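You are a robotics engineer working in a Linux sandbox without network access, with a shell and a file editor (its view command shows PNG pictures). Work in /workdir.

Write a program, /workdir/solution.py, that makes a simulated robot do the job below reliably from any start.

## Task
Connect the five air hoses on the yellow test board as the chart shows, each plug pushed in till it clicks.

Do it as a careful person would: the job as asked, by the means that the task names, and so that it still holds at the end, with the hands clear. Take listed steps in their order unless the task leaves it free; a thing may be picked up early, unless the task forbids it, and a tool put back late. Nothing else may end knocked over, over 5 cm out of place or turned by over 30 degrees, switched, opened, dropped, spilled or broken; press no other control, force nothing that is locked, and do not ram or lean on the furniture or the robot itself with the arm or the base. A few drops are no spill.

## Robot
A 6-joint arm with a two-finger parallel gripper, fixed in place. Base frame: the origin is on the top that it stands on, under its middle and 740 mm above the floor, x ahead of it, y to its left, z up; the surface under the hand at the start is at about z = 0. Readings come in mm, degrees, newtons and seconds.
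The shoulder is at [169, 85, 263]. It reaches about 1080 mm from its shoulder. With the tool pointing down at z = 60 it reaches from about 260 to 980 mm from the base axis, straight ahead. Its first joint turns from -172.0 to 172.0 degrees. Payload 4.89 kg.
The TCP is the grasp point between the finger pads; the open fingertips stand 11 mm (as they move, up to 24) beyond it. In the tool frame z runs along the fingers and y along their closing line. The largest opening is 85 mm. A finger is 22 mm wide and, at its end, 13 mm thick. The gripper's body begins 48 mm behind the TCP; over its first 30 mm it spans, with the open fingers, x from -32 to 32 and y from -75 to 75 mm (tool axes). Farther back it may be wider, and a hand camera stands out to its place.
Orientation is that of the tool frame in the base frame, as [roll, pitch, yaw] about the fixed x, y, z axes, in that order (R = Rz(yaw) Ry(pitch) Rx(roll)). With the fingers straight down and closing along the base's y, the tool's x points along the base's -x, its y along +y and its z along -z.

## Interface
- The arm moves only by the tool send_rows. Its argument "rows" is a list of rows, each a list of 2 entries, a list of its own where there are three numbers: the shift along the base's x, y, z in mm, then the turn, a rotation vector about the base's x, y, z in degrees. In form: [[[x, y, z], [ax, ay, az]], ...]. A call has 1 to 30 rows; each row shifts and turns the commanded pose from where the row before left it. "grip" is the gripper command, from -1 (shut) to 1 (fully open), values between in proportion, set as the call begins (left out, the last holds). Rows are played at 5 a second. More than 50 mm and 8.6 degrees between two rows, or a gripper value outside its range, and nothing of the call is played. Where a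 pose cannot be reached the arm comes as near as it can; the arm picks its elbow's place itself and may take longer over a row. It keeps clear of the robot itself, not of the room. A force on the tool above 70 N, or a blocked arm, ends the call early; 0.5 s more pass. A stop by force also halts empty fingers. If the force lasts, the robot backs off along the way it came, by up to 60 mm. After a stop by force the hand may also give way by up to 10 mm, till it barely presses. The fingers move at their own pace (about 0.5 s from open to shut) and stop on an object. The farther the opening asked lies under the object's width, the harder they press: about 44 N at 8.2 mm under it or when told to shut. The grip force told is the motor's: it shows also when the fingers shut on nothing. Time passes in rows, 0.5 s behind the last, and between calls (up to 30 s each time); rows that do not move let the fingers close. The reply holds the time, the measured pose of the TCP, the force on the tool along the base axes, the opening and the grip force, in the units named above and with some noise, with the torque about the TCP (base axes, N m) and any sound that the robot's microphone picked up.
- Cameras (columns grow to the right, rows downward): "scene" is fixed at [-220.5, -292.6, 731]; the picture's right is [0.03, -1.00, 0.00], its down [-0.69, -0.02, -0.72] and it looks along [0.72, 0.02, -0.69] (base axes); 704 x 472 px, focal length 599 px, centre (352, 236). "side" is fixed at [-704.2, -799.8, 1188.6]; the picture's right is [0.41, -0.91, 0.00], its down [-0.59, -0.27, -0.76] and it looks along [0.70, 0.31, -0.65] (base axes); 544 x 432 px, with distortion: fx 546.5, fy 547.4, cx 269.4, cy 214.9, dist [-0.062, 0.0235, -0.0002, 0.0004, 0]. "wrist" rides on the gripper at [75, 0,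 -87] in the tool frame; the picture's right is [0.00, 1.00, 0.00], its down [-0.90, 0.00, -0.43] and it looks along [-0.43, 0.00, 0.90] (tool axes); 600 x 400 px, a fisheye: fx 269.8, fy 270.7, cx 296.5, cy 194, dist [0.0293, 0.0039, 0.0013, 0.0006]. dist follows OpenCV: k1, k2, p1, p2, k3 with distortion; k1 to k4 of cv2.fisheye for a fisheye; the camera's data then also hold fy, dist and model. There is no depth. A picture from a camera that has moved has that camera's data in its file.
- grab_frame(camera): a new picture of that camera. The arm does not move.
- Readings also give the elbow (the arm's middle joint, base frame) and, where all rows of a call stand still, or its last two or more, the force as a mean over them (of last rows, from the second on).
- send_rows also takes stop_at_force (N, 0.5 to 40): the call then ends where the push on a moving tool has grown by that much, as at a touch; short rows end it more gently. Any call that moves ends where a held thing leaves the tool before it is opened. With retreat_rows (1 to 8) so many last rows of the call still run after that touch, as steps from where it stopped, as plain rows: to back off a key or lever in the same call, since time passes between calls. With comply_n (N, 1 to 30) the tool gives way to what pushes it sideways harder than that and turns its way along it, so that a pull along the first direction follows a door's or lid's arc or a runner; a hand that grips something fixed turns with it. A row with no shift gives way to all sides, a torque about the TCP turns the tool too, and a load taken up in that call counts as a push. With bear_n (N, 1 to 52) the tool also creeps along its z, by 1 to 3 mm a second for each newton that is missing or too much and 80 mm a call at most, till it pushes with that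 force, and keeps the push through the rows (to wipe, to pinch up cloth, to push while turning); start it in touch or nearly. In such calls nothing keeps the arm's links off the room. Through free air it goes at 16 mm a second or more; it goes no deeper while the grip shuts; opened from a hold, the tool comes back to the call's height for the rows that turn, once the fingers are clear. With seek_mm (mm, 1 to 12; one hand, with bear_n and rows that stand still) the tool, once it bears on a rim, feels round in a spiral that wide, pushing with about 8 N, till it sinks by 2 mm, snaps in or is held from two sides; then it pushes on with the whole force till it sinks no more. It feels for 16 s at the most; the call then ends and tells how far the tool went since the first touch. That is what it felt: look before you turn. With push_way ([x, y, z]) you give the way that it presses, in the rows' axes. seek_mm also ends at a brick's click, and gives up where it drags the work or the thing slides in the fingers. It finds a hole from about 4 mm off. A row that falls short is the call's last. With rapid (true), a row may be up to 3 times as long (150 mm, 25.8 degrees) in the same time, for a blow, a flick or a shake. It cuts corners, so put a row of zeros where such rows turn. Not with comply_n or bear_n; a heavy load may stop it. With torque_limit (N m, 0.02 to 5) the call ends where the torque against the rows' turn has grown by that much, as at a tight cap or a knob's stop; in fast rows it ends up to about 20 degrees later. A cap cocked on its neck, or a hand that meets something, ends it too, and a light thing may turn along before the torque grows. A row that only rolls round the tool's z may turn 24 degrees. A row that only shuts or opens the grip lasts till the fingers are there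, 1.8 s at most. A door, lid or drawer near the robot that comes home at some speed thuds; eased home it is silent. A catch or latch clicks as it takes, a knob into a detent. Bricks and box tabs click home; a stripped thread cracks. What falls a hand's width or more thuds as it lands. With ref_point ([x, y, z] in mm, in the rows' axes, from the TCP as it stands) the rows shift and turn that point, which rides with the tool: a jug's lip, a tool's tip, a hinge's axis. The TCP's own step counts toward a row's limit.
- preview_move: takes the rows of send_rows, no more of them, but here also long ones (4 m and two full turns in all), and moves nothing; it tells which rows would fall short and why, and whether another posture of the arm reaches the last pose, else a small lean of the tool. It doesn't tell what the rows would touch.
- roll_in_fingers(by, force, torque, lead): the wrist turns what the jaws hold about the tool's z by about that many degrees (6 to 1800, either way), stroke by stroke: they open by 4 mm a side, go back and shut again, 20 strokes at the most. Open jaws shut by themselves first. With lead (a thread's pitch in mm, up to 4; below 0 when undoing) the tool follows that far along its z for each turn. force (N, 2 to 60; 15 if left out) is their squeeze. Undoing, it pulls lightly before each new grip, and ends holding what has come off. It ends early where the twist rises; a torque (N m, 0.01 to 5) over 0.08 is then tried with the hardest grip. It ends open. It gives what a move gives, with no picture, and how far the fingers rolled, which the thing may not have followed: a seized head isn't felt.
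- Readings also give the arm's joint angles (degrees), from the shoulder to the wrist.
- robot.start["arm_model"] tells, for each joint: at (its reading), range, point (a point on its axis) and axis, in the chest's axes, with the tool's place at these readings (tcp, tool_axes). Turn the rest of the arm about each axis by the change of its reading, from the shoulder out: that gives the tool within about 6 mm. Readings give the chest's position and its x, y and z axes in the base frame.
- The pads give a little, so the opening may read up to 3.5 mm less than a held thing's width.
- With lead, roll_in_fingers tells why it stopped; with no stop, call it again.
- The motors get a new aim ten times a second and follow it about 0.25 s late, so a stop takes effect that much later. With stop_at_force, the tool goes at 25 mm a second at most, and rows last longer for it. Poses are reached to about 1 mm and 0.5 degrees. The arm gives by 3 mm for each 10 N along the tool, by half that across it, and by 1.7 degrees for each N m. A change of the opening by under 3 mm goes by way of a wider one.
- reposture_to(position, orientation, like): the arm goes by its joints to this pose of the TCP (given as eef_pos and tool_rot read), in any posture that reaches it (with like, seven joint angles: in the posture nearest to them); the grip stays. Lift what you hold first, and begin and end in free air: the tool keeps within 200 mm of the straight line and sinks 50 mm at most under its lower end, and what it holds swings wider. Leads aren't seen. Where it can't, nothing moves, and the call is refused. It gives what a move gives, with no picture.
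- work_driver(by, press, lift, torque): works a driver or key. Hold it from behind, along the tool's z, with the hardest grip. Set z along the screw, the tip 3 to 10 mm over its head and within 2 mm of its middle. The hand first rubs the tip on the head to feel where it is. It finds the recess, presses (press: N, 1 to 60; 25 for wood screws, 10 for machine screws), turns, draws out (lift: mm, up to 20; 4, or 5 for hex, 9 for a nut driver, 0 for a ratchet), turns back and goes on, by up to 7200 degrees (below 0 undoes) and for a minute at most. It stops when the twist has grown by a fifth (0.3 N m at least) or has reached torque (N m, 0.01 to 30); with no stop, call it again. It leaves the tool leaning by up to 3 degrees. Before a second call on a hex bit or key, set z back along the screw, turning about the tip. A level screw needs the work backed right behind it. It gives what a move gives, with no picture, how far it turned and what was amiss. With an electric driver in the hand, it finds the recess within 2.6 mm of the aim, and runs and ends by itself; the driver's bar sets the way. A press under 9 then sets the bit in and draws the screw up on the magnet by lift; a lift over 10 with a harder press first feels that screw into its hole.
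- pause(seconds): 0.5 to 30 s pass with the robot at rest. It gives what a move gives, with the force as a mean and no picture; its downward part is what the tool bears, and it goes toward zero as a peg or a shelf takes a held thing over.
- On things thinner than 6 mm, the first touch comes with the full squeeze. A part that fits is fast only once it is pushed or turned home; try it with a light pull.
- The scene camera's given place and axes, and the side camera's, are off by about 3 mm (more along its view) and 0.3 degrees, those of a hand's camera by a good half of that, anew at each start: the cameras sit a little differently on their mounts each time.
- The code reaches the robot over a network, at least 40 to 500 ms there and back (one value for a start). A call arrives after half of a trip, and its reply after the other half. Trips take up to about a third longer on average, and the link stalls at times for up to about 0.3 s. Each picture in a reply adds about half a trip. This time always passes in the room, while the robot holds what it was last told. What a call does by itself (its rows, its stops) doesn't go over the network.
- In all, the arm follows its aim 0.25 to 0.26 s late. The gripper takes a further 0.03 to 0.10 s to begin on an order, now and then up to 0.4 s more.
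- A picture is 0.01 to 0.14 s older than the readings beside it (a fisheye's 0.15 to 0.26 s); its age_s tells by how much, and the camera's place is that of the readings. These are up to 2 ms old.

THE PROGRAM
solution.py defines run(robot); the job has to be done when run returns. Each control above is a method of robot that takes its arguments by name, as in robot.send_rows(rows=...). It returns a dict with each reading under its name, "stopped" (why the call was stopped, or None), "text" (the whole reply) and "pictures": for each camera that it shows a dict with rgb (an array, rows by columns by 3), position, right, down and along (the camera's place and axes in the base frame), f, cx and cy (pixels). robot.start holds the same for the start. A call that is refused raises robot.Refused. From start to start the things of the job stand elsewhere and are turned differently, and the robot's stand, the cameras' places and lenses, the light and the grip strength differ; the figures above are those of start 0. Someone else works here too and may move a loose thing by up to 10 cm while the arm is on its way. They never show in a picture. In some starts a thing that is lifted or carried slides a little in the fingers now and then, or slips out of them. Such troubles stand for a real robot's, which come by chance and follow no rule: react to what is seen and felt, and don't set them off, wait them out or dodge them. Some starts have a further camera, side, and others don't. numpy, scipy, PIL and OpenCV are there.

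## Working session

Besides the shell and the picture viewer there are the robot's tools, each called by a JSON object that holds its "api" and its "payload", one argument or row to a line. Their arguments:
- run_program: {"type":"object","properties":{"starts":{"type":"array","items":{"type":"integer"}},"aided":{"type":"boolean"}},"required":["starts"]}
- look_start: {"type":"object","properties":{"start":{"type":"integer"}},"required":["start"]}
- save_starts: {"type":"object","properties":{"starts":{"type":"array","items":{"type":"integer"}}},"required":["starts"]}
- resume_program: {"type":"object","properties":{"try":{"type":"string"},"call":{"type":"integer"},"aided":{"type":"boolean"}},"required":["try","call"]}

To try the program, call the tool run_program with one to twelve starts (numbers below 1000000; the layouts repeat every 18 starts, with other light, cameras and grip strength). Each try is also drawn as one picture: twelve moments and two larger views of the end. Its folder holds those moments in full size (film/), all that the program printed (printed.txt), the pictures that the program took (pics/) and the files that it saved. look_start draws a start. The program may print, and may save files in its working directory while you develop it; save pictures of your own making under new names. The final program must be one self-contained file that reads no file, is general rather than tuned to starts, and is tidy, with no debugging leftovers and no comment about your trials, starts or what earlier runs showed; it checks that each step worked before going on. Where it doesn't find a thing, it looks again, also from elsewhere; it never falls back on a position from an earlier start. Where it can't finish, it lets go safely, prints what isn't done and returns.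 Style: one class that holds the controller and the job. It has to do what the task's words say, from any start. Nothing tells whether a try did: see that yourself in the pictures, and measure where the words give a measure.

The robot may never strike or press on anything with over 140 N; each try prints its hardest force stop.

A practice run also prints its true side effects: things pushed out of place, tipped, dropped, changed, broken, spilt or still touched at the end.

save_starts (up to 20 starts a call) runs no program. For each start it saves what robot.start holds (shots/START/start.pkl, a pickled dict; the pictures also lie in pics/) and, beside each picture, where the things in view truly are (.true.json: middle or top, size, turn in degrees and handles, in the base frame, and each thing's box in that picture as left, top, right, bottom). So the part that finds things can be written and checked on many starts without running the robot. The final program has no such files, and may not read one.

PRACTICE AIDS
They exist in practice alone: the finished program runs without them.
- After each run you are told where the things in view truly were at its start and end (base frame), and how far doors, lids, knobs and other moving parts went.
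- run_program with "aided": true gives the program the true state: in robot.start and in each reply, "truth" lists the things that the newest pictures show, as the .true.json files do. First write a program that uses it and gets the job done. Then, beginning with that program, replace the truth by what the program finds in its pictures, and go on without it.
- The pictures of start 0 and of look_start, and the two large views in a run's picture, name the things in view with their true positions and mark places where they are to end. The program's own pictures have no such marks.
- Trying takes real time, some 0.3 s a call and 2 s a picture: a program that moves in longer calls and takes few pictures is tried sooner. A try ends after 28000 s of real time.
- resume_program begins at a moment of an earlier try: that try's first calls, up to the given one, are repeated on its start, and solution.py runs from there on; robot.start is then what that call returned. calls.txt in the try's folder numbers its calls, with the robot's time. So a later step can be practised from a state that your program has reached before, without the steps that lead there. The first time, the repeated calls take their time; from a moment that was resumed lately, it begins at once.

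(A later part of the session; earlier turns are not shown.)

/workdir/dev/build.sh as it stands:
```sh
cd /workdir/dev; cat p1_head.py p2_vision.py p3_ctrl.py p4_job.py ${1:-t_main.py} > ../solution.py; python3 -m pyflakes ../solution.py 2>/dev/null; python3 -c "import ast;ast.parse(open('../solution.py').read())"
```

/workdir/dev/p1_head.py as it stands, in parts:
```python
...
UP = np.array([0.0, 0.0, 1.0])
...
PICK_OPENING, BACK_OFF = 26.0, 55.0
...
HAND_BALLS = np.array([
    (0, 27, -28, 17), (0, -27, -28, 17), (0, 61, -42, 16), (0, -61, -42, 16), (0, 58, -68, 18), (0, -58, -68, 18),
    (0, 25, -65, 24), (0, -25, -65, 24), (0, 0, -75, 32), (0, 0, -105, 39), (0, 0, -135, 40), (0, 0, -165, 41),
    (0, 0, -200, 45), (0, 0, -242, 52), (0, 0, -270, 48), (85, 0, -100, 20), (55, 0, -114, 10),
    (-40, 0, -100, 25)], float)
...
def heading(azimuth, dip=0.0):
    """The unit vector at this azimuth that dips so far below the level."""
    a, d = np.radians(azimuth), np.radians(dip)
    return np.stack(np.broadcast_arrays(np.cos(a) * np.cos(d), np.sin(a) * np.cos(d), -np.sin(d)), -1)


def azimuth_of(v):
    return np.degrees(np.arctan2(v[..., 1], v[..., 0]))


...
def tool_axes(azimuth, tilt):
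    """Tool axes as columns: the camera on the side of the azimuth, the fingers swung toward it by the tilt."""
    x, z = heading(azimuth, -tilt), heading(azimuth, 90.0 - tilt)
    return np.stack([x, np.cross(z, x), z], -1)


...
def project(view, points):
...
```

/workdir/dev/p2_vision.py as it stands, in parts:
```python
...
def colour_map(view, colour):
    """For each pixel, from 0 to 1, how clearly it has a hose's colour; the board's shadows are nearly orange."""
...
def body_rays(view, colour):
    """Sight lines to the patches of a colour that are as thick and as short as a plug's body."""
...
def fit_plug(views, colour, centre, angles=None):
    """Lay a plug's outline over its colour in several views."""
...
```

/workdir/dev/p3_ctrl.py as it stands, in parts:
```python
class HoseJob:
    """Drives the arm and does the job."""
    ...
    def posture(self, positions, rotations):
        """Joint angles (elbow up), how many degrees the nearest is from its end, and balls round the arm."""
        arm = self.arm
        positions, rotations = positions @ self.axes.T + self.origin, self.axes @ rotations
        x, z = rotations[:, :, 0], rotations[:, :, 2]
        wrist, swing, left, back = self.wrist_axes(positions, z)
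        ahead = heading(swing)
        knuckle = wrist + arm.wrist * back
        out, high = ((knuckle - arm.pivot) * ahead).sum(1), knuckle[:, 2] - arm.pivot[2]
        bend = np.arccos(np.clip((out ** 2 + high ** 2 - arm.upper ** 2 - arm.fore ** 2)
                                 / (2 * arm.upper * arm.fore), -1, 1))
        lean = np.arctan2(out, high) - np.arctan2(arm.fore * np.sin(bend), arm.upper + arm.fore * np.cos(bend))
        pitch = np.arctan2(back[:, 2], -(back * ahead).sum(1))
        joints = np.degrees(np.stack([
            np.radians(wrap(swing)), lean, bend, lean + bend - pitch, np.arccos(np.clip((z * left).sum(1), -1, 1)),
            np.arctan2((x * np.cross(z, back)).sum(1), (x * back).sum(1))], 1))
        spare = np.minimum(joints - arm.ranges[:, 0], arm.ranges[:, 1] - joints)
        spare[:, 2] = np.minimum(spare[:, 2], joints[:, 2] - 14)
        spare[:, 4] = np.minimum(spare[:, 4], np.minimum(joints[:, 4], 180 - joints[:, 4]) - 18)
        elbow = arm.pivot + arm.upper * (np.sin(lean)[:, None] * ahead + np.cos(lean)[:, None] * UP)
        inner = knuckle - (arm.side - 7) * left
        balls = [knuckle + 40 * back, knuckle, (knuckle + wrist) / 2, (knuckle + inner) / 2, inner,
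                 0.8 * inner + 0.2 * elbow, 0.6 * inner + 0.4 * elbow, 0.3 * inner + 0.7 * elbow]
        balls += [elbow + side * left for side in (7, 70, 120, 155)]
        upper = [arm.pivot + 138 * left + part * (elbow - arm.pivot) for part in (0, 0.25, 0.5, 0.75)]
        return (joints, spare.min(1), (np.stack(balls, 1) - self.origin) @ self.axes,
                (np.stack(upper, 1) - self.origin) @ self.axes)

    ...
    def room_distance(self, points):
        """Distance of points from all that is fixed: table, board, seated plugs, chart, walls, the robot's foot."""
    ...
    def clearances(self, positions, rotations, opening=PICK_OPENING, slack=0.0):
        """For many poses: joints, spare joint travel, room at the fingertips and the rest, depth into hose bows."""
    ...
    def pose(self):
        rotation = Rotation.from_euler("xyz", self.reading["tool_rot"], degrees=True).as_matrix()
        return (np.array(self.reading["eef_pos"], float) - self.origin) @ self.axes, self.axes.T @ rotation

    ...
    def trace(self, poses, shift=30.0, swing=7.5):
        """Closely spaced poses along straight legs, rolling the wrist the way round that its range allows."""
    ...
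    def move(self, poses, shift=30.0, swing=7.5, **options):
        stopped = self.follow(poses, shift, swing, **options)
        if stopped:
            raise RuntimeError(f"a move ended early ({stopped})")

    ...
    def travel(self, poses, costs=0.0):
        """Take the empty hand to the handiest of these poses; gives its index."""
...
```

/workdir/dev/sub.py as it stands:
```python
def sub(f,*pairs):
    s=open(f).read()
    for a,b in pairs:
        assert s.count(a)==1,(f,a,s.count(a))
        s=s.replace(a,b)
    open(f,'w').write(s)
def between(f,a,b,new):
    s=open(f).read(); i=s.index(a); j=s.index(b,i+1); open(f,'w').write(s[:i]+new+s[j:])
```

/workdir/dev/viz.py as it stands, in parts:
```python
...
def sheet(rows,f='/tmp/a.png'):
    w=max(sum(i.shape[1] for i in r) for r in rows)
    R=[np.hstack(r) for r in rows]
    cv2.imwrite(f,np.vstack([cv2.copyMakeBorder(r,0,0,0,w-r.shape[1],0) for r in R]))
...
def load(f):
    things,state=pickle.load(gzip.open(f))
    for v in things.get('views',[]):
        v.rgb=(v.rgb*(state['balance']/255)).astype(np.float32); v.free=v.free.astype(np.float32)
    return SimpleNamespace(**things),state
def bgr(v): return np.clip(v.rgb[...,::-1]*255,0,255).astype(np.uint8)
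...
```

{"api": "run_program", "payload": {
  "starts": [8],
  "aided": true
}}

```text
start 8: the program ran to its end; ended at 36 s after 24 calls; force stops 0; side effects: none; picture: runs/022_start8/film.png
truly, at the start (base frame, mm): green air hose middle [153.0, 444.0, 7.0]; green hose plug middle [132.0, 255.0, 7.0], turned -81.0 degrees; green hose plug middle [192.0, 630.0, 8.0], turned 75.0 degrees; orange air hose middle [233.0, 568.0, 4.0]; orange hose plug middle [286.0, 386.0, 7.0], turned -67.0 degrees; orange hose plug middle [202.0, 757.0, 7.0], turned -92.0 degrees; yellow air hose middle [224.0, 413.0, 4.0]; yellow hose plug middle [274.0, 228.0, 7.0], turned -67.0 degrees; yellow hose plug middle [165.0, 594.0, 7.0], turned -71.0 degrees; red air hose middle [100.0, 520.0, 10.0]; red hose plug middle [56.0, 335.0, 21.0], turned 44.0 degrees; red hose plug middle [135.0, 707.0, 7.0], turned -120.0 degrees; blue air hose middle [220.0, 411.0, 7.0]; blue hose plug middle [219.0, 221.0, 7.0], turned -73.0 degrees; blue hose plug middle [240.0, 601.0, 8.0], turned 80.0 degrees; air plan chart middle [-228.0, 429.0, 133.0], turned 86.0 degrees
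truly, at the end (base frame, mm): green air hose middle [153.0, 444.0, 7.0]; green hose plug middle [132.0, 255.0, 7.0], turned -81.0 degrees; green hose plug middle [192.0, 630.0, 8.0], turned 75.0 degrees; orange air hose middle [233.0, 568.0, 4.0]; orange hose plug middle [286.0, 386.0, 7.0], turned -67.0 degrees; orange hose plug middle [202.0, 757.0, 7.0], turned -92.0 degrees; yellow air hose middle [224.0, 413.0, 4.0]; yellow hose plug middle [274.0, 228.0, 7.0], turned -67.0 degrees; yellow hose plug middle [165.0, 594.0, 7.0], turned -71.0 degrees; red air hose middle [100.0, 520.0, 10.0]; red hose plug middle [56.0, 335.0, 21.0], turned 44.0 degrees; red hose plug middle [135.0, 707.0, 7.0], turned -120.0 degrees; blue air hose middle [220.0, 411.0, 7.0]; blue hose plug middle [219.0, 221.0, 7.0], turned -73.0 degrees; blue hose plug middle [240.0, 601.0, 8.0], turned 80.0 degrees; air plan chart middle [-228.0, 429.0, 133.0], turned 86.0 degrees
 no clear posture reaches the last pose from here; it does with the tool turned by [-12.0, 0.0, -9.0] degrees about the base axes)", 'would fall short': "row 6, 7, 8 (row 6: the arm would meet the robot's body; short by 11.0 mm and 2.0 degrees; no clear posture reaches the last pose from here; it does with the tool turned by [-12.0, 0.0, -9.0] degrees about the base axes)"}
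13 [[ 99.1  60.5 157.2 266.7 121.6  24.5]] [-19.] {'stopped': None, 'text': "would fall short: row 6, 7, 8, 9, 10, 11, 12, 13 (row 6: the arm would meet the robot's body; short by 11.0 mm and 2.0 degrees; no clear posture reaches the last pose from here; it does with the tool turned by [-4.0, -7.0, -12.0] degrees about the base axes)", 'would fall short': "row 6, 7, 8, 9, 10, 11, 12, 13 (row 6: the arm would meet the robot's body; short by 11.0 mm and 2.0 degrees; no clear posture reaches the last pose from here; it does with the tool turned by [-4.0, -7.0, -12.0] degrees about the base axes)"}
None
the arm fell short time_s: 33.2
eef_pos: [12.4, 371.9, 114.4]
tool_rot: [179.8, 41.9, -120.2]
force: [-0.6, -0.6, 0.0]
torque: [-0.01, -0.01, -0.01]
opening: 26.1
grasp_force: 0.1
joint angles: [88.6, 34.3, 0.0, 158.9, 231.5, 108.6, 22.2]
elbow: [56.9, 237.7, 611.7]
out of reach, approached as far as the arm can: row 3 (row 3: the arm would meet the robot's body; short by 4.0 mm and 0.0 degrees)
joints allow a turn about the tool's z of: [150.0, -190.0]
chest position: [-0.2, 0.0, 263.1]
chest axes: [[1.0, 0.0, 0.0], [0.0, 1.0, 0.0], [0.0, 0.0, 1.0]]
the arm fell short time_s: 34.2
eef_pos: [12.5, 372.0, 116.5]
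tool_rot: [179.8, 41.9, -120.2]
force: [0.4, 0.7, -0.1]
torque: [-0.01, 0.01, 0.0]
opening: 26.1
grasp_force: 0.1
joint angles: [88.5, 33.5, 0.0, 159.0, 230.7, 108.5, 22.2]
elbow: [59.3, 234.6, 616.8]
out of reach, approached as far as the arm can: row 1 (row 1: the arm would meet the robot's body; short by 7.0 mm and 0.0 degrees)
joints allow a turn about the tool's z of: [150.0, -190.0]
chest position: [-0.2, 0.0, 263.1]
chest axes: [[1.0, 0.0, 0.0], [0.0, 1.0, 0.0], [0.0, 0.0, 1.0]]
None time_s: 36.2
eef_pos: [12.1, 421.0, 117.4]
tool_rot: [179.8, 41.9, -120.2]
force: [-0.6, 0.9, 0.7]
torque: [0.01, 0.01, 0.0]
opening: 26.1
grasp_force: 0.0
joint angles: [88.9, 31.0, 0.0, 151.8, 220.9, 108.8, 22.5]
elbow: [57.2, 220.0, 627.6]
joints allow a turn about the tool's z of: [150.0, -190.0]
chest position: [-0.2, 0.0, 263.1]
chest axes: [[1.0, 0.0, 0.0], [0.0, 1.0, 0.0], [0.0, 0.0, 1.0]]
```

```bash
cd /workdir/dev; cat > t_exp.py <<'E'


def run(robot):
    import pickle, re
    job = HoseJob(robot)
    rng = np.random.default_rng(int(abs(robot.start["eef_pos"][0]) * 10))
    job.opening = PICK_OPENING
    job.move([(np.r_[job.pose[0][:2], 380.0], job.pose[1])], 25.0, grip=PICK_OPENING / 42.5 - 1)
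    data = []
    swing0 = azimuth_of(job.pose[0] - job.arm.pivot)
    for swing in (swing0, swing0 + (50 if swing0 < 0 else -50)):
        base = job.arm.pivot * (1, 1, 0)
        job.travel([(base + 480 * heading(swing) + 330 * UP, tool_axes(swing + a, 0)) for a in (0, 90, 180, 270)])
        n = 0
        while n < 170:
            p = base + rng.uniform(200, 480) * heading(swing + rng.uniform(-50, 50)) + rng.uniform(10, 380) * UP
            r = tool_axes(rng.uniform(0, 360), rng.uniform(-60, 55))
            room = job.clearances(p[None], r[None])
            if not (room.spare[0] > -3 and -25 < room.body[0]) or (room.body[0] > 45 and room.joints[0, 2] < 150):
                continue
            positions, rotations = job.trace([job.pose, (p, r)], 16.0, 9.0)
            if len(positions) > 31:
                continue
            n += 1
            shifts = np.diff(positions, axis=0)
            turns = Rotation.from_matrix(rotations[1:] @ rotations[:-1].transpose(0, 2, 1)).as_rotvec(degrees=True)
            rep = robot.preview_move(rows=[[s.tolist(), t.tolist()] for s, t in zip(shifts, turns)])
            data.append((positions[1:], rotations[1:], rep["text"]))
    pickle.dump((data, {k: v for k, v in robot.start.items() if k != "pictures"}), open("prev.pkl", "wb"))
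    print(len(data), sum("short" in d[2] for d in data), data[0][2])
E
sh build.sh t_exp.py
```

```text
(no output)
```

{"api": "run_program", "payload": {
  "starts": [8,0,4],
  "aided": true
}}

```text
start 8: the program ran to its end; ended at 119 s after 343 calls; force stops 0; side effects: none; picture: runs/023_start8/film.png
truly, at the start (base frame, mm): green air hose middle [153.0, 444.0, 7.0]; green hose plug middle [132.0, 255.0, 7.0], turned -81.0 degrees; green hose plug middle [192.0, 630.0, 8.0], turned 75.0 degrees; orange air hose middle [233.0, 568.0, 4.0]; orange hose plug middle [286.0, 386.0, 7.0], turned -67.0 degrees; orange hose plug middle [202.0, 757.0, 7.0], turned -92.0 degrees; yellow air hose middle [224.0, 413.0, 4.0]; yellow hose plug middle [274.0, 228.0, 7.0], turned -67.0 degrees; yellow hose plug middle [165.0, 594.0, 7.0], turned -71.0 degrees; red air hose middle [100.0, 520.0, 10.0]; red hose plug middle [56.0, 335.0, 21.0], turned 44.0 degrees; red hose plug middle [135.0, 707.0, 7.0], turned -120.0 degrees; blue air hose middle [220.0, 411.0, 7.0]; blue hose plug middle [219.0, 221.0, 7.0], turned -73.0 degrees; blue hose plug middle [240.0, 601.0, 8.0], turned 80.0 degrees; air plan chart middle [-228.0, 429.0, 133.0], turned 86.0 degrees
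truly, at the end (base frame, mm): green air hose middle [153.0, 444.0, 7.0]; green hose plug middle [132.0, 255.0, 7.0], turned -81.0 degrees; green hose plug middle [192.0, 630.0, 8.0], turned 75.0 degrees; orange air hose middle [233.0, 568.0, 4.0]; orange hose plug middle [286.0, 386.0, 7.0], turned -67.0 degrees; orange hose plug middle [202.0, 757.0, 7.0], turned -92.0 degrees; yellow air hose middle [224.0, 413.0, 4.0]; yellow hose plug middle [274.0, 228.0, 7.0], turned -67.0 degrees; yellow hose plug middle [165.0, 594.0, 7.0], turned -71.0 degrees; red air hose middle [100.0, 520.0, 10.0]; red hose plug middle [56.0, 335.0, 21.0], turned 44.0 degrees; red hose plug middle [135.0, 707.0, 7.0], turned -120.0 degrees; blue air hose middle [220.0, 411.0, 7.0]; blue hose plug middle [219.0, 221.0, 7.0], turned -73.0 degrees; blue hose plug middle [240.0, 601.0, 8.0], turned 80.0 degrees
340 119 every row is in reach

start 0: the program ran to its end; ended at 83 s after 343 calls; force stops 0; side effects: none; picture: runs/023_start0/film.png
truly, at the start (base frame, mm): green air hose middle [437.0, -216.0, 5.0]; green hose plug middle [255.0, -161.0, 16.0], turned 158.0 degrees; green hose plug middle [625.0, -246.0, 7.0], turned 173.0 degrees; orange air hose middle [540.0, -345.0, 4.0]; orange hose plug middle [349.0, -357.0, 7.0], turned 179.0 degrees; orange hose plug middle [730.0, -332.0, 7.0], turned -179.0 degrees; yellow air hose middle [383.0, -312.0, 4.0]; yellow hose plug middle [192.0, -320.0, 7.0], turned 177.0 degrees; yellow hose plug middle [574.0, -309.0, 7.0], turned 176.0 degrees; red air hose middle [507.0, -226.0, 7.0]; red hose plug middle [331.0, -295.0, 7.0], turned 30.0 degrees; red hose plug middle [694.0, -194.0, 7.0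], turned -178.0 degrees; blue air hose middle [467.0, -329.0, 4.0]; blue hose plug middle [276.0, -327.0, 7.0], turned -176.0 degrees; blue hose plug middle [658.0, -326.0, 7.0], turned 171.0 degrees
truly, at the end (base frame, mm): green air hose middle [437.0, -216.0, 5.0]; green hose plug middle [255.0, -161.0, 16.0], turned 158.0 degrees; green hose plug middle [625.0, -246.0, 7.0], turned 173.0 degrees; orange air hose middle [540.0, -345.0, 4.0]; orange hose plug middle [349.0, -357.0, 7.0], turned 179.0 degrees; orange hose plug middle [730.0, -332.0, 7.0], turned -179.0 degrees; yellow air hose middle [383.0, -312.0, 4.0]; yellow hose plug middle [192.0, -320.0, 7.0], turned 177.0 degrees; yellow hose plug middle [574.0, -309.0, 7.0], turned 176.0 degrees; red air hose middle [507.0, -226.0, 7.0]; red hose plug middle [331.0, -295.0, 7.0], turned 30.0 degrees; red hose plug middle [694.0, -194.0, 7.0], turned -178.0 degrees; blue air hose middle [467.0, -329.0, 4.0]; blue hose plug middle [276.0, -327.0, 7.0], turned -176.0 degrees; blue hose plug middle [658.0, -326.0, 7.0], turned 171.0 degrees; air plan chart middle [544.0, 121.0, 133.0], turned -11.0 degrees
340 109 would fall short: row 21, 22, 23 (row 21: the arm would meet the robot's body; short by 10.0 mm and 5.0 degrees; no clear posture reaches the last pose from here; it does with the tool turned by [12.0, -4.0, 7.0] degrees about the base axes)

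start 4: the program ran to its end; ended at 82 s after 343 calls; force stops 0; side effects: none; picture: runs/023_start4/film.png
truly, at the start (base frame, mm): green air hose middle [693.0, -5.0, 8.0]; green hose plug middle [507.0, 41.0, 7.0], turned 72.0 degrees; green hose plug middle [879.0, -46.0, 7.0], turned -101.0 degrees; orange air hose middle [840.0, -86.0, 4.0]; orange hose plug middle [655.0, -135.0, 7.0], turned -173.0 degrees; orange hose plug middle [1026.0, -44.0, 7.0], turned -174.0 degrees; yellow air hose middle [682.0, 15.0, 5.0]; yellow hose plug middle [493.0, -6.0, 7.0], turned 128.0 degrees; yellow hose plug middle [872.0, 18.0, 18.0], turned -131.0 degrees; red air hose middle [895.0, 135.0, 34.0]; red hose plug middle [998.0, 259.0, 12.0], turned -171.0 degrees; red hose plug middle [899.0, -34.0, 7.0], turned -72.0 degrees; blue air hose middle [694.0, -83.0, 6.0]; blue hose plug middle [506.0, -59.0, 7.0], turned -168.0 degrees; blue hose plug middle [873.0, -144.0, 8.0], turned -29.0 degrees; air plan chart middle [812.0, 381.0, 133.0], turned -5.0 degrees
truly, at the end (base frame, mm): green air hose middle [693.0, -5.0, 8.0]; green hose plug middle [507.0, 41.0, 7.0], turned 72.0 degrees; green hose plug middle [879.0, -46.0, 7.0], turned -101.0 degrees; orange air hose middle [840.0, -86.0, 4.0]; orange hose plug middle [655.0, -135.0, 7.0], turned -173.0 degrees; orange hose plug middle [1026.0, -44.0, 7.0], turned -174.0 degrees; yellow air hose middle [682.0, 15.0, 5.0]; yellow hose plug middle [493.0, -6.0, 7.0], turned 128.0 degrees; yellow hose plug middle [872.0, 18.0, 18.0], turned -131.0 degrees; red air hose middle [895.0, 135.0, 34.0]; red hose plug middle [998.0, 259.0, 12.0], turned -171.0 degrees; red hose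 plug middle [899.0, -34.0, 7.0], turned -72.0 degrees; blue air hose middle [694.0, -83.0, 6.0]; blue hose plug middle [506.0, -59.0, 7.0], turned -168.0 degrees; blue hose plug middle [873.0, -144.0, 8.0], turned -29.0 degrees
340 104 every row is in reach
```

```bash
cd /workdir/dev; sh build.sh; cat > o18.py <<'E'
from viz import *
import re,collections
def samples():
    out=[]
    for n in (8,0,4):
        data,st=pickle.load(open(f'/workdir/runs/023_start{n}/prev.pkl','rb'))
        j=HoseJob(SimpleNamespace(start=st))
        P,R,bad,why=[],[],[],[]
        for p,r,t in data:
            m=re.match(r"would fall short: row ([\d, ]+) \(row \d+: ([^;]*)",t)
            k=int(m.group(1).split(',')[0]) if m else len(p)+1
            for i in range(min(k,len(p))):
                P.append(p[i]);R.append(r[i]);bad.append(i==k-1);why.append(m.group(2) if i==k-1 else '')
        out.append((j,np.array(P),np.array(R),np.array(bad),why))
    return out
if __name__=='__main__':
  for j,P,R,bad,why in samples():
    print(j.arm.pivot,collections.Counter(why))
    c=j.clearances(P,R)
    ok=(c.spare>3)&(c.body>4)
    print('model ok but bad',(ok&bad).sum(),'model no but good',(~ok&~bad).sum(), 'bad',bad.sum())
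    for i in np.nonzero(ok&bad)[0]:
        print(c.joints[i].round(),c.body[i].round(),why[i][:40],(P[i]).round())
E
python3 o18.py
```

```text
[ 59.8   0.  263.1] Counter({'': 6548, "the arm would meet the robot's body": 113, 'joint 6 at its end (1 is at the shoulder)': 3, "the arm can't take that pose from this posture": 3})
model ok but bad 46 model no but good 381 bad 119
[ 68.  12. 159. 204.  67. 137.] 17.0 the arm would meet the robot's body [-15. 415. 160.]
[ 68.  -3. 160. 153.  77. -98.] 11.0 the arm would meet the robot's body [-30. 274.  85.]
[ 76.  15. 160. 202.  72.   4.] 18.0 the arm would meet the robot's body [-65. 381. 127.]
[ 24.   9. 159. 176.  82. 115.] 14.0 the arm would meet the robot's body [251. 270.  78.]
[ 24.   8. 158. 164.  92. -41.] 12.0 the arm would meet the robot's body [229. 214.  58.]
[ 42.   2. 158. 168.  83. 118.] 4.0 the arm would meet the robot's body [155. 306.  93.]
[ 79.   0. 159. 153.  66. -96.] 8.0 the arm would meet the robot's body [-129.  260.   93.]
[  9.  -6. 159. 153.  81. -74.] 16.0 the arm would meet the robot's body [269. 207. 100.]
[ 34.  11. 158. 198.  76. -12.] 21.0 the arm would meet the robot's body [248. 358. 136.]
[ 44.  -4. 160. 169.  75. -40.] 8.0 the arm would meet the robot's body [122. 336. 124.]
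[ 10.  -4. 158. 138.  49.  61.] 16.0 the arm would meet the robot's body [192. 320. 129.]
[ 68.  27. 159. 202. 118.  59.] 29.0 the arm would meet the robot's body [154. 290.  76.]
[ 93.   2. 158. 177. 110. -70.] 6.0 the arm would meet the robot's body [ -6. 306. 133.]
[ 92.  -6. 159. 179.  81. -17.] 15.0 the arm would meet the robot's body [-119.  326.  168.]
[-27. -84. 146.  85.  55.  -2.] 52.0 the arm can't take that pose from this p [256. 187. 348.]
[-12.  -2. 160. 159.  82.  97.] 11.0 the arm would meet the robot's body [329. 114.  89.]
[  41.   13.  158.  176.   91. -137.] 24.0 the arm would meet the robot's body [181. 281.  58.]
[ 39.  12. 159. 200. 112.  48.] 16.0 the arm would meet the robot's body [298. 249. 141.]
[-56. -28. 142.  74.  69.  21.] 6.0 the arm would meet the robot's body [292.  48. 241.]
[  51.   17.  158.  203.  104. -113.] 31.0 the arm would meet the robot's body [225. 328. 121.]
[-22.  -1. 159. 158.  90. -96.] 9.0 the arm would meet the robot's body [332.  35.  82.]
[ 11.  27. 159. 220. 109.  28.] 32.0 the arm would meet the robot's body [406. 122. 118.]
[ -33.   -9.  158.  146.   89. -162.] 16.0 the arm would meet the robot's body [322.  -7. 101.]
[-12. -11. 158. 147.  86.  84.] 10.0 the arm would meet the robot's body [313. 104. 109.]
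[-51. -58. 159. 102.  59. -92.] 26.0 the arm would meet the robot's body [343.  62. 212.]
[ 35.   7. 158. 187. 106.  59.] 14.0 the arm would meet the robot's body [295. 242. 125.]
[ 23.  -2. 158. 147. 102. -45.] 12.0 the arm would meet the robot's body [213. 158.  77.]
[  -7.    3.  158.  131.   61. -133.] 5.0 the arm would meet the robot's body [222. 232.  83.]
[-44. -36. 159. 150.  70. -32.] 5.0 the arm would meet the robot's body [406. -33. 237.]
[-39. -12. 158. 132.  93. 169.] 11.0 the arm would meet the robot's body [265.  -8.  93.]
[ 46.   5. 158. 180.  85. 162.] 7.0 the arm would meet the robot's body [166. 331. 106.]
[ 54.  -9. 158. 164.  82. -29.] 14.0 the arm would meet the robot's body [ 95. 335. 141.]
[ -7. -37. 158. 135.  63. -56.] 12.0 the arm would meet the robot's body [313. 218. 215.]
[-40. -87. 153. 102.  78. 161.] 28.0 the arm can't take that pose from this p [288.  34. 315.]
[ 13. -35. 158. 123.  96. -86.] 8.0 the arm would meet the robot's body [212. 150. 155.]
[ -6. -40. 157. 108.  85.  28.] 4.0 the arm would meet the robot's body [210. 140. 154.]
[-28.   8. 158. 178.  95.  23.] 16.0 the arm would meet the robot's body [379. -45.  89.]
[  -8.    9.  158.  175.   93. -125.] 16.0 the arm would meet the robot's body [362.  80.  77.]
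[ 35.  16. 158. 182.  89. 171.] 30.0 the arm would meet the robot's body [221. 283.  59.]
[-38. -65. 146.  42.  50.  39.] 6.0 the arm would meet the robot's body [212. 249. 298.]
[ -0. -12. 159. 136.  86.  20.] 6.0 the arm would meet the robot's body [235. 151.  93.]
[-15. -37. 158. 158.  89.  -1.] 12.0 the arm would meet the robot's body [389.  56. 268.]
[  18.   28.  158.  152.   60. -143.] 11.0 the arm would meet the robot's body [103. 283.  19.]
[ -7.   4. 158. 166.  93.  35.] 6.0 the arm would meet the robot's body [337.  89.  78.]
[-14.  -2. 159. 155.  95. 112.] 12.0 the arm would meet the robot's body [309.  52.  83.]
[  -5.  -50.  158.   89.   49. -110.] 19.0 the arm would meet the robot's body [166. 284. 206.]
[ 60.1   0.  263. ] Counter({'': 6961, "the arm would meet the robot's body": 101, "the arm can't take that pose from this posture": 6, 'joint 6 at its end (1 is at the shoulder)': 2})
model ok but bad 63 model no but good 66 bad 109
[-145.  -80.  145.   50.   41. -123.] 5.0 the arm would meet the robot's body [ 246. -256.  321.]
[ -89.  -40.  160.  100.   62. -128.] 5.0 the arm would meet the robot's body [307. -87. 159.]
[-83. -36. 159. 126.  60. -86.] 8.0 the arm would meet the robot's body [ 336. -162.  193.]
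[-47.   6. 159. 175.  96.  25.] 6.0 the arm would meet the robot's body [ 334. -136.   86.]
[-46.  52. 158. 228. 135.  61.] 18.0 the arm would meet the robot's body [ 232. -231.   51.]
[ -81.  -64.  155.   65.   45. -124.] 8.0 the arm would meet the robot's body [366.  22. 248.]
[-36.  -2. 159. 161.  87. -29.] 12.0 the arm would meet the robot's body [357. -34.  95.]
[-54.   5. 159. 160. 107.  91.] 6.0 the arm would meet the robot's body [ 250. -153.   75.]
[ -94.   -8.  159.  151.   90. -103.] 13.0 the arm would meet the robot's body [ 178. -242.   99.]
[-88.  -1. 150. 128.  98. -20.] 6.0 the arm would meet the robot's body [ 169. -203.   92.]
[-126.  -85.  145.   71.   53.  -73.] 7.0 the arm can't take that pose from this p [ 244. -197.  329.]
[ -36.   -2.  159.  162.   91. -133.] 12.0 the arm would meet the robot's body [348. -47.  96.]
[-68.  12. 159. 194.  60. 112.] 17.0 the arm would meet the robot's body [ 416. -200.  134.]
[-70.  11. 158. 170.  92.  45.] 20.0 the arm would meet the robot's body [ 265. -203.   56.]
[-36. -11. 159. 153.  82. 108.] 8.0 the arm would meet the robot's body [363.  -9. 121.]
[-108.  -77.  135.   46.   61.  -96.] 24.0 the arm can't take that pose from this p [291. -47. 340.]
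[-70.  22. 159. 186. 106.  68.] 17.0 the arm would meet the robot's body [ 217. -235.   42.]
[-50.   9. 160. 200.  64. 129.] 8.0 the arm would meet the robot's body [ 462. -107.  161.]
[-37.  -8. 160. 138.  90.  -1.] 8.0 the arm would meet the robot's body [274.   6.  81.]
[-85.  -8. 159. 187.  79. -20.] 10.0 the arm would meet the robot's body [ 266. -336.  210.]
[-130.  -81.  149.   82.   70.  -74.] 11.0 the arm would meet the robot's body [ 166. -213.  279.]
[-117.  -47.  141.   78.   82.   26.] 28.0 the arm would meet the robot's body [ 159. -174.  270.]
[ -36.  -42.  159.  133.   96. -118.] 14.0 the arm would meet the robot's body [309. -48. 199.]
[-70.  17. 159. 184.  65.  80.] 23.0 the arm would meet the robot's body [ 376. -181.   75.]
[-114.  -74.  153.   63.   44.   60.] 10.0 the arm would meet the robot's body [ 329. -150.  264.]
[ -50.  -62.  160.  121.  106. -147.] 16.0 the arm would meet the robot's body [ 238. -108.  235.]
[-23.   4. 159. 163. 100. -86.] 4.0 the arm would meet the robot's body [323. -13.  73.]
[  16.   -5.  159.  174.   93. -105.] 12.0 the arm would meet the robot's body [323. 202. 140.]
[ -1. -56. 160. 150.  89.  -1.] 14.0 the arm would meet the robot's body [333. 134. 307.]
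[-53.  -0. 160. 130.  67.  15.] 6.0 the arm would meet the robot's body [310.  44.  77.]
[-30. -12. 159. 144.  91. -16.] 5.0 the arm would meet the robot's body [308.   6. 103.]
[-69. -82. 141.  53.  50.  75.] 34.0 the arm can't take that pose from this p [321. 104. 328.]
[-58. -76. 134.  42.  60. -85.] 38.0 the arm can't take that pose from this p [252. 166. 348.]
[-54.  20. 158. 203.  85. -15.] 34.0 the arm would meet the robot's body [ 390. -188.   93.]
[  5.   2. 158. 168.  97.  41.] 5.0 the arm would meet the robot's body [328. 131.  94.]
[ 11.  21. 158. 184.  81. 120.] 37.0 the arm would meet the robot's body [302. 222.  39.]
[-76. -46. 160. 116.  85. -72.] 11.0 the arm would meet the robot's body [ 249. -117.  161.]
[ 14.  22. 158. 185. 104.  75.] 37.0 the arm would meet the robot's body [305. 140.  36.]
[-27. -45. 159. 139.  61. -45.] 16.0 the arm would meet the robot's body [386. 117. 255.]
[-15. -48. 160. 115.  55.  88.] 13.0 the arm would meet the robot's body [284. 221. 208.]
[ -33.    5.  158.  175.  107. -121.] 9.0 the arm would meet the robot's body [ 343. -108.  105.]
[-28. -49. 159. 135.  90.  -6.] 14.0 the arm would meet the robot's body [335.   8. 228.]
[ -45.  -62.  138.   58.   67. -131.] 11.0 the arm would meet the robot's body [243. 138. 312.]
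[ -3. -43. 159. 126.  96.  31.] 12.0 the arm would meet the robot's body [267.  98. 181.]
[ 33.   1. 159. 176. 133. -89.] 7.0 the arm would meet the robot's body [320. 132. 181.]
[-88. -81. 143.  95.  64. -35.] 44.0 the arm can't take that pose from this p [ 282. -123.  380.]
[-15. -52. 160. 150. 117.  13.] 13.0 the arm would meet the robot's body [313. -43. 304.]
[-33. -11. 159. 165. 104.  22.] 10.0 the arm would meet the robot's body [350. -94. 153.]
[  20.   28.  158.  216.  117. -111.] 37.0 the arm would meet the robot's body [380. 144. 109.]
[-36. -42. 160. 124.  76.  69.] 7.0 the arm would meet the robot's body [322.  47. 171.]
[  -5.   11.  159.  218.  119. -156.] 16.0 the arm would meet the robot's body [434. -18. 226.]
[ -38.  -38.  159.  126.   99. -115.] 5.0 the arm would meet the robot's body [269. -43. 162.]
[ -62.  -66.  156.   69.   35. -116.] 20.0 the arm would meet the robot's body [375. 116. 266.]
[ -16.  -57.  160.  132.  107. -146.] 14.0 the arm would meet the robot's body [292.  -1. 245.]
[-30.  25. 159. 171. 131. 110.] 30.0 the arm would meet the robot's body [ 226. -122.   55.]
[ 21.  11. 157. 191. 108.  35.] 23.0 the arm would meet the robot's body [356. 178. 123.]
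[ 11.  11. 158. 166.  74. -95.] 18.0 the arm would meet the robot's body [259. 244.  59.]
[-47.  -5. 158. 151.  56. -95.] 18.0 the arm would meet the robot's body [416.  15. 132.]
[ -9.  -5. 160. 149.  92. 163.] 8.0 the arm would meet the robot's body [281.  92.  81.]
[  6.   0. 160. 181.  68. 116.] 5.0 the arm would meet the robot's body [345. 253. 146.]
[  1.  12. 159. 169. 100. -72.] 16.0 the arm would meet the robot's body [295.  96.  49.]
[  -9.   16.  159.  181.   94. -138.] 23.0 the arm would meet the robot's body [349.  74.  50.]
[ 13.   0. 159. 166. 109.  61.] 7.0 the arm would meet the robot's body [312. 116. 108.]
[ 60.1   0.1 263. ] Counter({'': 7005, "the arm would meet the robot's body": 98, "the arm can't take that pose from this posture": 4, 'joint 2 at its end (1 is at the shoulder)': 1, 'joint 6 at its end (1 is at the shoulder)': 1})
model ok but bad 59 model no but good 83 bad 104
[  15.   -6.  158.  151.   89. -146.] 20.0 the arm would meet the robot's body [251. 193.  96.]
[ -7.   5. 158. 157. 100. 123.] 7.0 the arm would meet the robot's body [291.  63.  62.]
[ -6. -41. 159. 118.  89.  60.] 10.0 the arm would meet the robot's body [238. 121. 155.]
[-107.  -69.  146.   59.   46. -122.] 12.0 the arm would meet the robot's body [ 343. -111.  304.]
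[ -69.  -78.  136.   43.   61. -108.] 18.0 the arm can't take that pose from this p [272. 126. 327.]
[-26.   2. 158. 155. 103. -67.] 5.0 the arm would meet the robot's body [296. -25.  75.]
[  28.   -6.  159.  163.  100. -127.] 13.0 the arm would meet the robot's body [258. 208. 118.]
[ 20. -12. 159. 147.  73. -87.] 6.0 the arm would meet the robot's body [199. 271. 117.]
[ -23.  -49.  159.  135.  119. -133.] 14.0 the arm would meet the robot's body [276. -72. 255.]
[-15.  22. 160. 204.  67. 103.] 28.0 the arm would meet the robot's body [432. 140.  98.]
[ 20.  -0. 159. 154.  83.  54.] 9.0 the arm would meet the robot's body [213. 231.  76.]
[  18.   -6.  160.  176.   88. -102.] 10.0 the arm would meet the robot's body [316. 233. 149.]
[-20.  51. 156. 257.  99.   4.] 12.0 the arm would meet the robot's body [471. -49. 104.]
[ 26. -14. 158. 141. 108. -81.] 6.0 the arm would meet the robot's body [228. 146. 123.]
[ -42.  -21.  139.   72.   79. -169.] 20.0 the arm would meet the robot's body [248.  76. 239.]
[  -4.   12.  159.  218.  123. -153.] 18.0 the arm would meet the robot's body [426. -21. 224.]
[ -28.   11.  158.  161.   84. -138.] 18.0 the arm would meet the robot's body [328.  39.  44.]
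[-79. -84. 144.  74.  60. -76.] 23.0 the arm can't take that pose from this p [307. -19. 326.]
[  38.    1.  158.  186.  115. -108.] 7.0 the arm would meet the robot's body [307. 233. 173.]
[-10.  -5. 159. 191.  95.  -1.] 16.0 the arm would meet the robot's body [436.  53. 205.]
[  25.    7.  158.  171.   94. -116.] 13.0 the arm would meet the robot's body [264. 225.  77.]
[ -2.   6. 158. 168.  87. -34.] 12.0 the arm would meet the robot's body [333. 137.  74.]
[ 48.  -4. 158. 150. 133. -60.] 18.0 the arm would meet the robot's body [238. 150. 152.]
[-23.  -6. 160. 173.  78. 142.] 9.0 the arm would meet the robot's body [410.  49. 145.]
[ -1.   1. 158. 196.  70. 156.] 6.0 the arm would meet the robot's body [428. 206. 199.]
[-34.  20. 158. 201.  90. 126.] 36.0 the arm would meet the robot's body [420. -83.  85.]
[ 26.   9. 158. 205.  97.  11.] 15.0 the arm would meet the robot's body [353. 262. 173.]
[ 17.  24. 159. 195. 107.  49.] 34.0 the arm would meet the robot's body [329. 147.  54.]
[-65.  23. 145. 146. 132. 122.] 5.0 the arm would meet the robot's body [ 145. -256.   67.]
[-97.   6. 158. 186.  58. -55.] 12.0 the arm would meet the robot's body [ 284. -351.  157.]
[-82. -45. 159. 136.  83. 110.] 14.0 the arm would meet the robot's body [ 253. -214.  215.]
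[-46.   7. 158. 182.  84. -17.] 13.0 the arm would meet the robot's body [ 394. -121.  104.]
[-92. -55. 160. 106.  70. -93.] 10.0 the arm would meet the robot's body [ 273. -140.  178.]
[-53.   6. 158. 170.  86. 131.] 11.0 the arm would meet the robot's body [ 347. -123.   76.]
[-48.  21. 150. 144. 145. 122.] 19.0 the arm would meet the robot's body [ 175. -222.  103.]
[-49.  -0. 159. 170. 109.  51.] 7.0 the arm would meet the robot's body [ 286. -179.  118.]
[-19.  -0. 159. 153. 117. 101.] 8.0 the arm would meet the robot's body [279. -50. 100.]
[ -28.  -36.  159.  161.   94. -158.] 5.0 the arm would meet the robot's body [384. -38. 263.]
[-98. -16. 155. 127.  89.  -9.] 20.0 the arm would meet the robot's body [ 169. -209.  120.]
[-75.  57. 155. 225.  38. -72.] 10.0 the arm would meet the robot's body [ 447. -191.   39.]
[-22.  -1. 158. 161.  96.  61.] 10.0 the arm would meet the robot's body [338.   6.  90.]
[ -55.   14.  160.  216.   95. -166.] 17.0 the arm would meet the robot's body [ 374. -243.  172.]
[-26.  -4. 159. 168.  78. 129.] 15.0 the arm would meet the robot's body [399.  40. 124.]
[-96.  24. 158. 200.  78. -36.] 27.0 the arm would meet the robot's body [ 212. -346.   65.]
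[-87.  20. 134. 112. 105. -18.] 23.0 the arm would meet the robot's body [ 141. -236.   69.]
[-58.  -3. 160. 152.  93. 135.] 10.0 the arm would meet the robot's body [ 272. -110.   75.]
[-18.  -1. 158. 157.  97. -76.] 11.0 the arm would meet the robot's body [324.  22.  85.]
[-66.  15. 159. 178.  87. -35.] 25.0 the arm would meet the robot's body [ 307. -189.   51.]
[-28.  19. 158. 175.  89.  17.] 33.0 the arm would meet the robot's body [339.   6.  25.]
[-28.  13. 158. 206.  71. 135.] 25.0 the arm would meet the robot's body [485.  12. 156.]
[-75.   7. 158. 164.  98. -85.] 12.0 the arm would meet the robot's body [ 219. -218.   67.]
[-75.  11. 160. 180.  71.  91.] 13.0 the arm would meet the robot's body [ 340. -214.   82.]
[-18.   1. 159. 166. 107. -91.] 5.0 the arm would meet the robot's body [333. -21. 100.]
[-42. -39. 159. 117.  85.  59.] 9.0 the arm would meet the robot's body [281.   9. 151.]
[-95. -82. 143.  83.  65. -46.] 28.0 the arm can't take that pose from this p [ 267. -116.  347.]
[-89. -13. 159. 157.  70. 112.] 6.0 the arm would meet the robot's body [ 281. -266.  151.]
[-80.  12. 159. 173.  88. -53.] 15.0 the arm would meet the robot's body [ 242. -224.   52.]
[-95.   0. 159. 160.  73. -87.] 8.0 the arm would meet the robot's body [ 244. -264.   93.]
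[-144.  -89.  150.   78.   64.  106.] 5.0 the arm would meet the robot's body [ 135. -236.  278.]
```

```bash
cd /workdir/dev; cat > /tmp/q.py <<'E'
import sys; sys.path.insert(0,'/workdir/dev')
from o18 import *
for j,P,R,bad,why in samples():
    c=j.clearances(P,R)
    print('good bend top',np.sort(c.joints[~bad,2])[-8:])
    ok=(c.spare>3)&(c.body>4)&(c.joints[:,2]<156.5)&(c.joints[:,1]>-55)
    J,sp,ab,up=j.posture(P,R)
    hand=P[:,None]+HAND_BALLS[:,:3]@R.transpose(0,2,1)
    for i in np.nonzero(ok&bad)[0]:
        dh=j.room_distance(hand[i])-HAND_BALLS[:,3]; own=cdist(hand[i],up[i])-HAND_BALLS[:,3,None]-66
        print(c.joints[i].round(),c.body[i].round(),why[i][:30],(P[i]).round(),'room',dh.argmin(),dh.min().round(),'own',np.unravel_index(own.argmin(),own.shape),own.min().round(), 'arm',(j.room_distance(ab[i])[:8]-48).round())
E
python3 /tmp/q.py | sed 's/np.int64//g'
```

```text
good bend top [157.92 157.98 157.98 157.99 158.21 158.28 158.4  158.4 ]
[-56. -28. 142.  74.  69.  21.] 6.0 the arm would meet the robot's [292.  48. 241.] room 3 86.0 own ((3), (0)) 6.0 arm [117.  91. 118.  91.  91. 123. 131. 174.]
good bend top [158.11 158.12 158.15 158.16 158.19 158.29 158.35 158.74]
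[-88.  -1. 150. 128.  98. -20.] 6.0 the arm would meet the robot's [ 169. -203.   92.] room 1 6.0 own ((15), (0)) 96.0 arm [ 89. 119. 159.  90.  69.  37.  69.  95.]
[-117.  -47.  141.   78.   82.   26.] 28.0 the arm would meet the robot's [ 159. -174.  270.] room 3 55.0 own ((3), (0)) 28.0 arm [151. 138. 114.  91.  57. 131. 150. 157.]
good bend top [157.9  157.93 157.94 158.06 158.1  158.3  158.31 158.78]
[-20.  51. 156. 257.  99.   4.] 12.0 the arm would meet the robot's [471. -49. 104.] room 15 82.0 own ((14), (2)) 12.0 arm [ 41.  78. 109.  50.  34.  70. 105. 158.]
[ -42.  -21.  139.   72.   79. -169.] 20.0 the arm would meet the robot's [248.  76. 239.] room 2 66.0 own ((0), (0)) 20.0 arm [116. 114. 143.  87.  87. 124. 140. 140.]
[-65.  23. 145. 146. 132. 122.] 5.0 the arm would meet the robot's [ 145. -256.   67.] room 3 5.0 own ((13), (1)) 204.0 arm [127. 159. 165. 134. 123. 109.  93. 133.]
[-48.  21. 150. 144. 145. 122.] 19.0 the arm would meet the robot's [ 175. -222.  103.] room 1 19.0 own ((13), (1)) 181.0 arm [104. 134. 173. 107.  96.  84.  71. 155.]
[-98. -16. 155. 127.  89.  -9.] 20.0 the arm would meet the robot's [ 169. -209.  120.] room 1 29.0 own ((15), (0)) 46.0 arm [ 48.  74. 112.  37.  20.  48. 103. 168.]
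[-75.  57. 155. 225.  38. -72.] 10.0 the arm would meet the robot's [ 447. -191.   39.] room 15 10.0 own ((14), (2)) 78.0 arm [ 34.  47.  64.  12.  10.  72. 114. 159.]
[-87.  20. 134. 112. 105. -18.] 23.0 the arm would meet the robot's [ 141. -236.   69.] room 0 23.0 own ((15), (0)) 179.0 arm [200. 193. 186. 182. 134. 110.  89.  67.]
```

```bash
cd /workdir/dev; python3 - <<'E'
from sub import *
sub('p3_ctrl.py',("""        spare[:, 2] = np.minimum(spare[:, 2], joints[:, 2] - 14)
""","""        spare[:, 1] = np.minimum(spare[:, 1], joints[:, 1] + 58)
        spare[:, 2] = np.minimum(joints[:, 2] - 14, 159.3 - joints[:, 2])
"""))
E
sh build.sh; cat > o19.py <<'E'
from viz import *
import sys
rows=[]
for f in sys.argv[1:]:
    T,s=load(f)
    colour=T.colour
    print(f,colour,T.place,s['balance'])
    row=[]
    for v in T.views:
        c=project(v,T.place).astype(int)
        im=cv2.getRectSubPix(bgr(v),(110,110),tuple(c.astype(float)))
        m=cv2.getRectSubPix((colour_map(v,colour)*255).astype(np.uint8),(110,110),tuple(c.astype(float)))
        row+=[cv2.resize(im,None,fx=3,fy=3,interpolation=cv2.INTER_NEAREST),cv2.resize(cv2.cvtColor(m,cv2.COLOR_GRAY2BGR),None,fx=3,fy=3,interpolation=cv2.INTER_NEAREST)]
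        print('  rays',len(body_rays(v,colour)))
    p=fit_plug(T.views,colour,T.place); print('  ',p and (p.centre,p.angles,p.errors,p.grow,p.stub))
    rows.append(row)
sheet(rows)
E
python3 o19.py ../runs/021_start14/k0200_lost.pkl ../runs/021_start14/k0248_lost.pkl ../runs/021_start14/k0488_lost.pkl $(ls ../runs/021_start16/k*lost.pkl | head -1)  $(ls ../runs/021_start17/k*lost.pkl | head -1)
```

```text
../runs/021_start14/k0200_lost.pkl orange [-117.17 -215.05    7.84] [1.02 1.01 0.98]
  rays 2
  rays 0
   (array([-117.25, -215.17,    7.61]), array([189.53,  -1.4 ,   6.52]), [np.float64(0.296580039773733), np.float64(0.2909873078851104)], np.float64(0.29923946685727476), np.float32(0.63872343))
../runs/021_start14/k0248_lost.pkl orange [ 255.62 -146.6     7.69] [1.02 1.01 0.98]
  rays 0
  rays 1
   (array([ 254.37, -147.03,    7.17]), array([ 9.74, -0.83, -1.  ]), [np.float64(0.15866832386103388), np.float64(0.12901325863451812)], np.float64(0.4968755946435312), np.float32(0.998624))
../runs/021_start14/k0488_lost.pkl orange [ -71.36 -163.28    6.99] [1.02 1.01 0.98]
  rays 0
  rays 0
   (array([ -71.1 , -163.56,    8.19]), array([183.41,   2.95,   6.78]), [np.float64(0.22797124067675195), np.float64(0.24274326613236677)], np.float64(0.38765491175163164), np.float32(0.99998206))
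../runs/021_start16/k0777_lost.pkl orange [-190.21  -47.3    12.19] [1.02 1.   0.99]
  rays 0
  rays 1
   (array([-185.8 ,  -44.22,    0.5 ]), array([167.86,  44.3 , -30.2 ]), [np.float64(0.26210489056493136), np.float64(0.26693950318708526)], np.float64(-1.9259505228767293), np.float32(0.6952702))
../runs/021_start17/k0045_lost.pkl blue [-168.92 -201.52    8.55] [1.07 1.01 0.93]
  rays 0
  rays 0
   (array([-168.81, -201.66,    6.66]), array([187.48,  -0.76,   7.41]), [np.float64(0.2870085728592324), np.float64(0.2789570620726868)], np.float64(-0.0802849444914962), np.float32(0.6499171))
```

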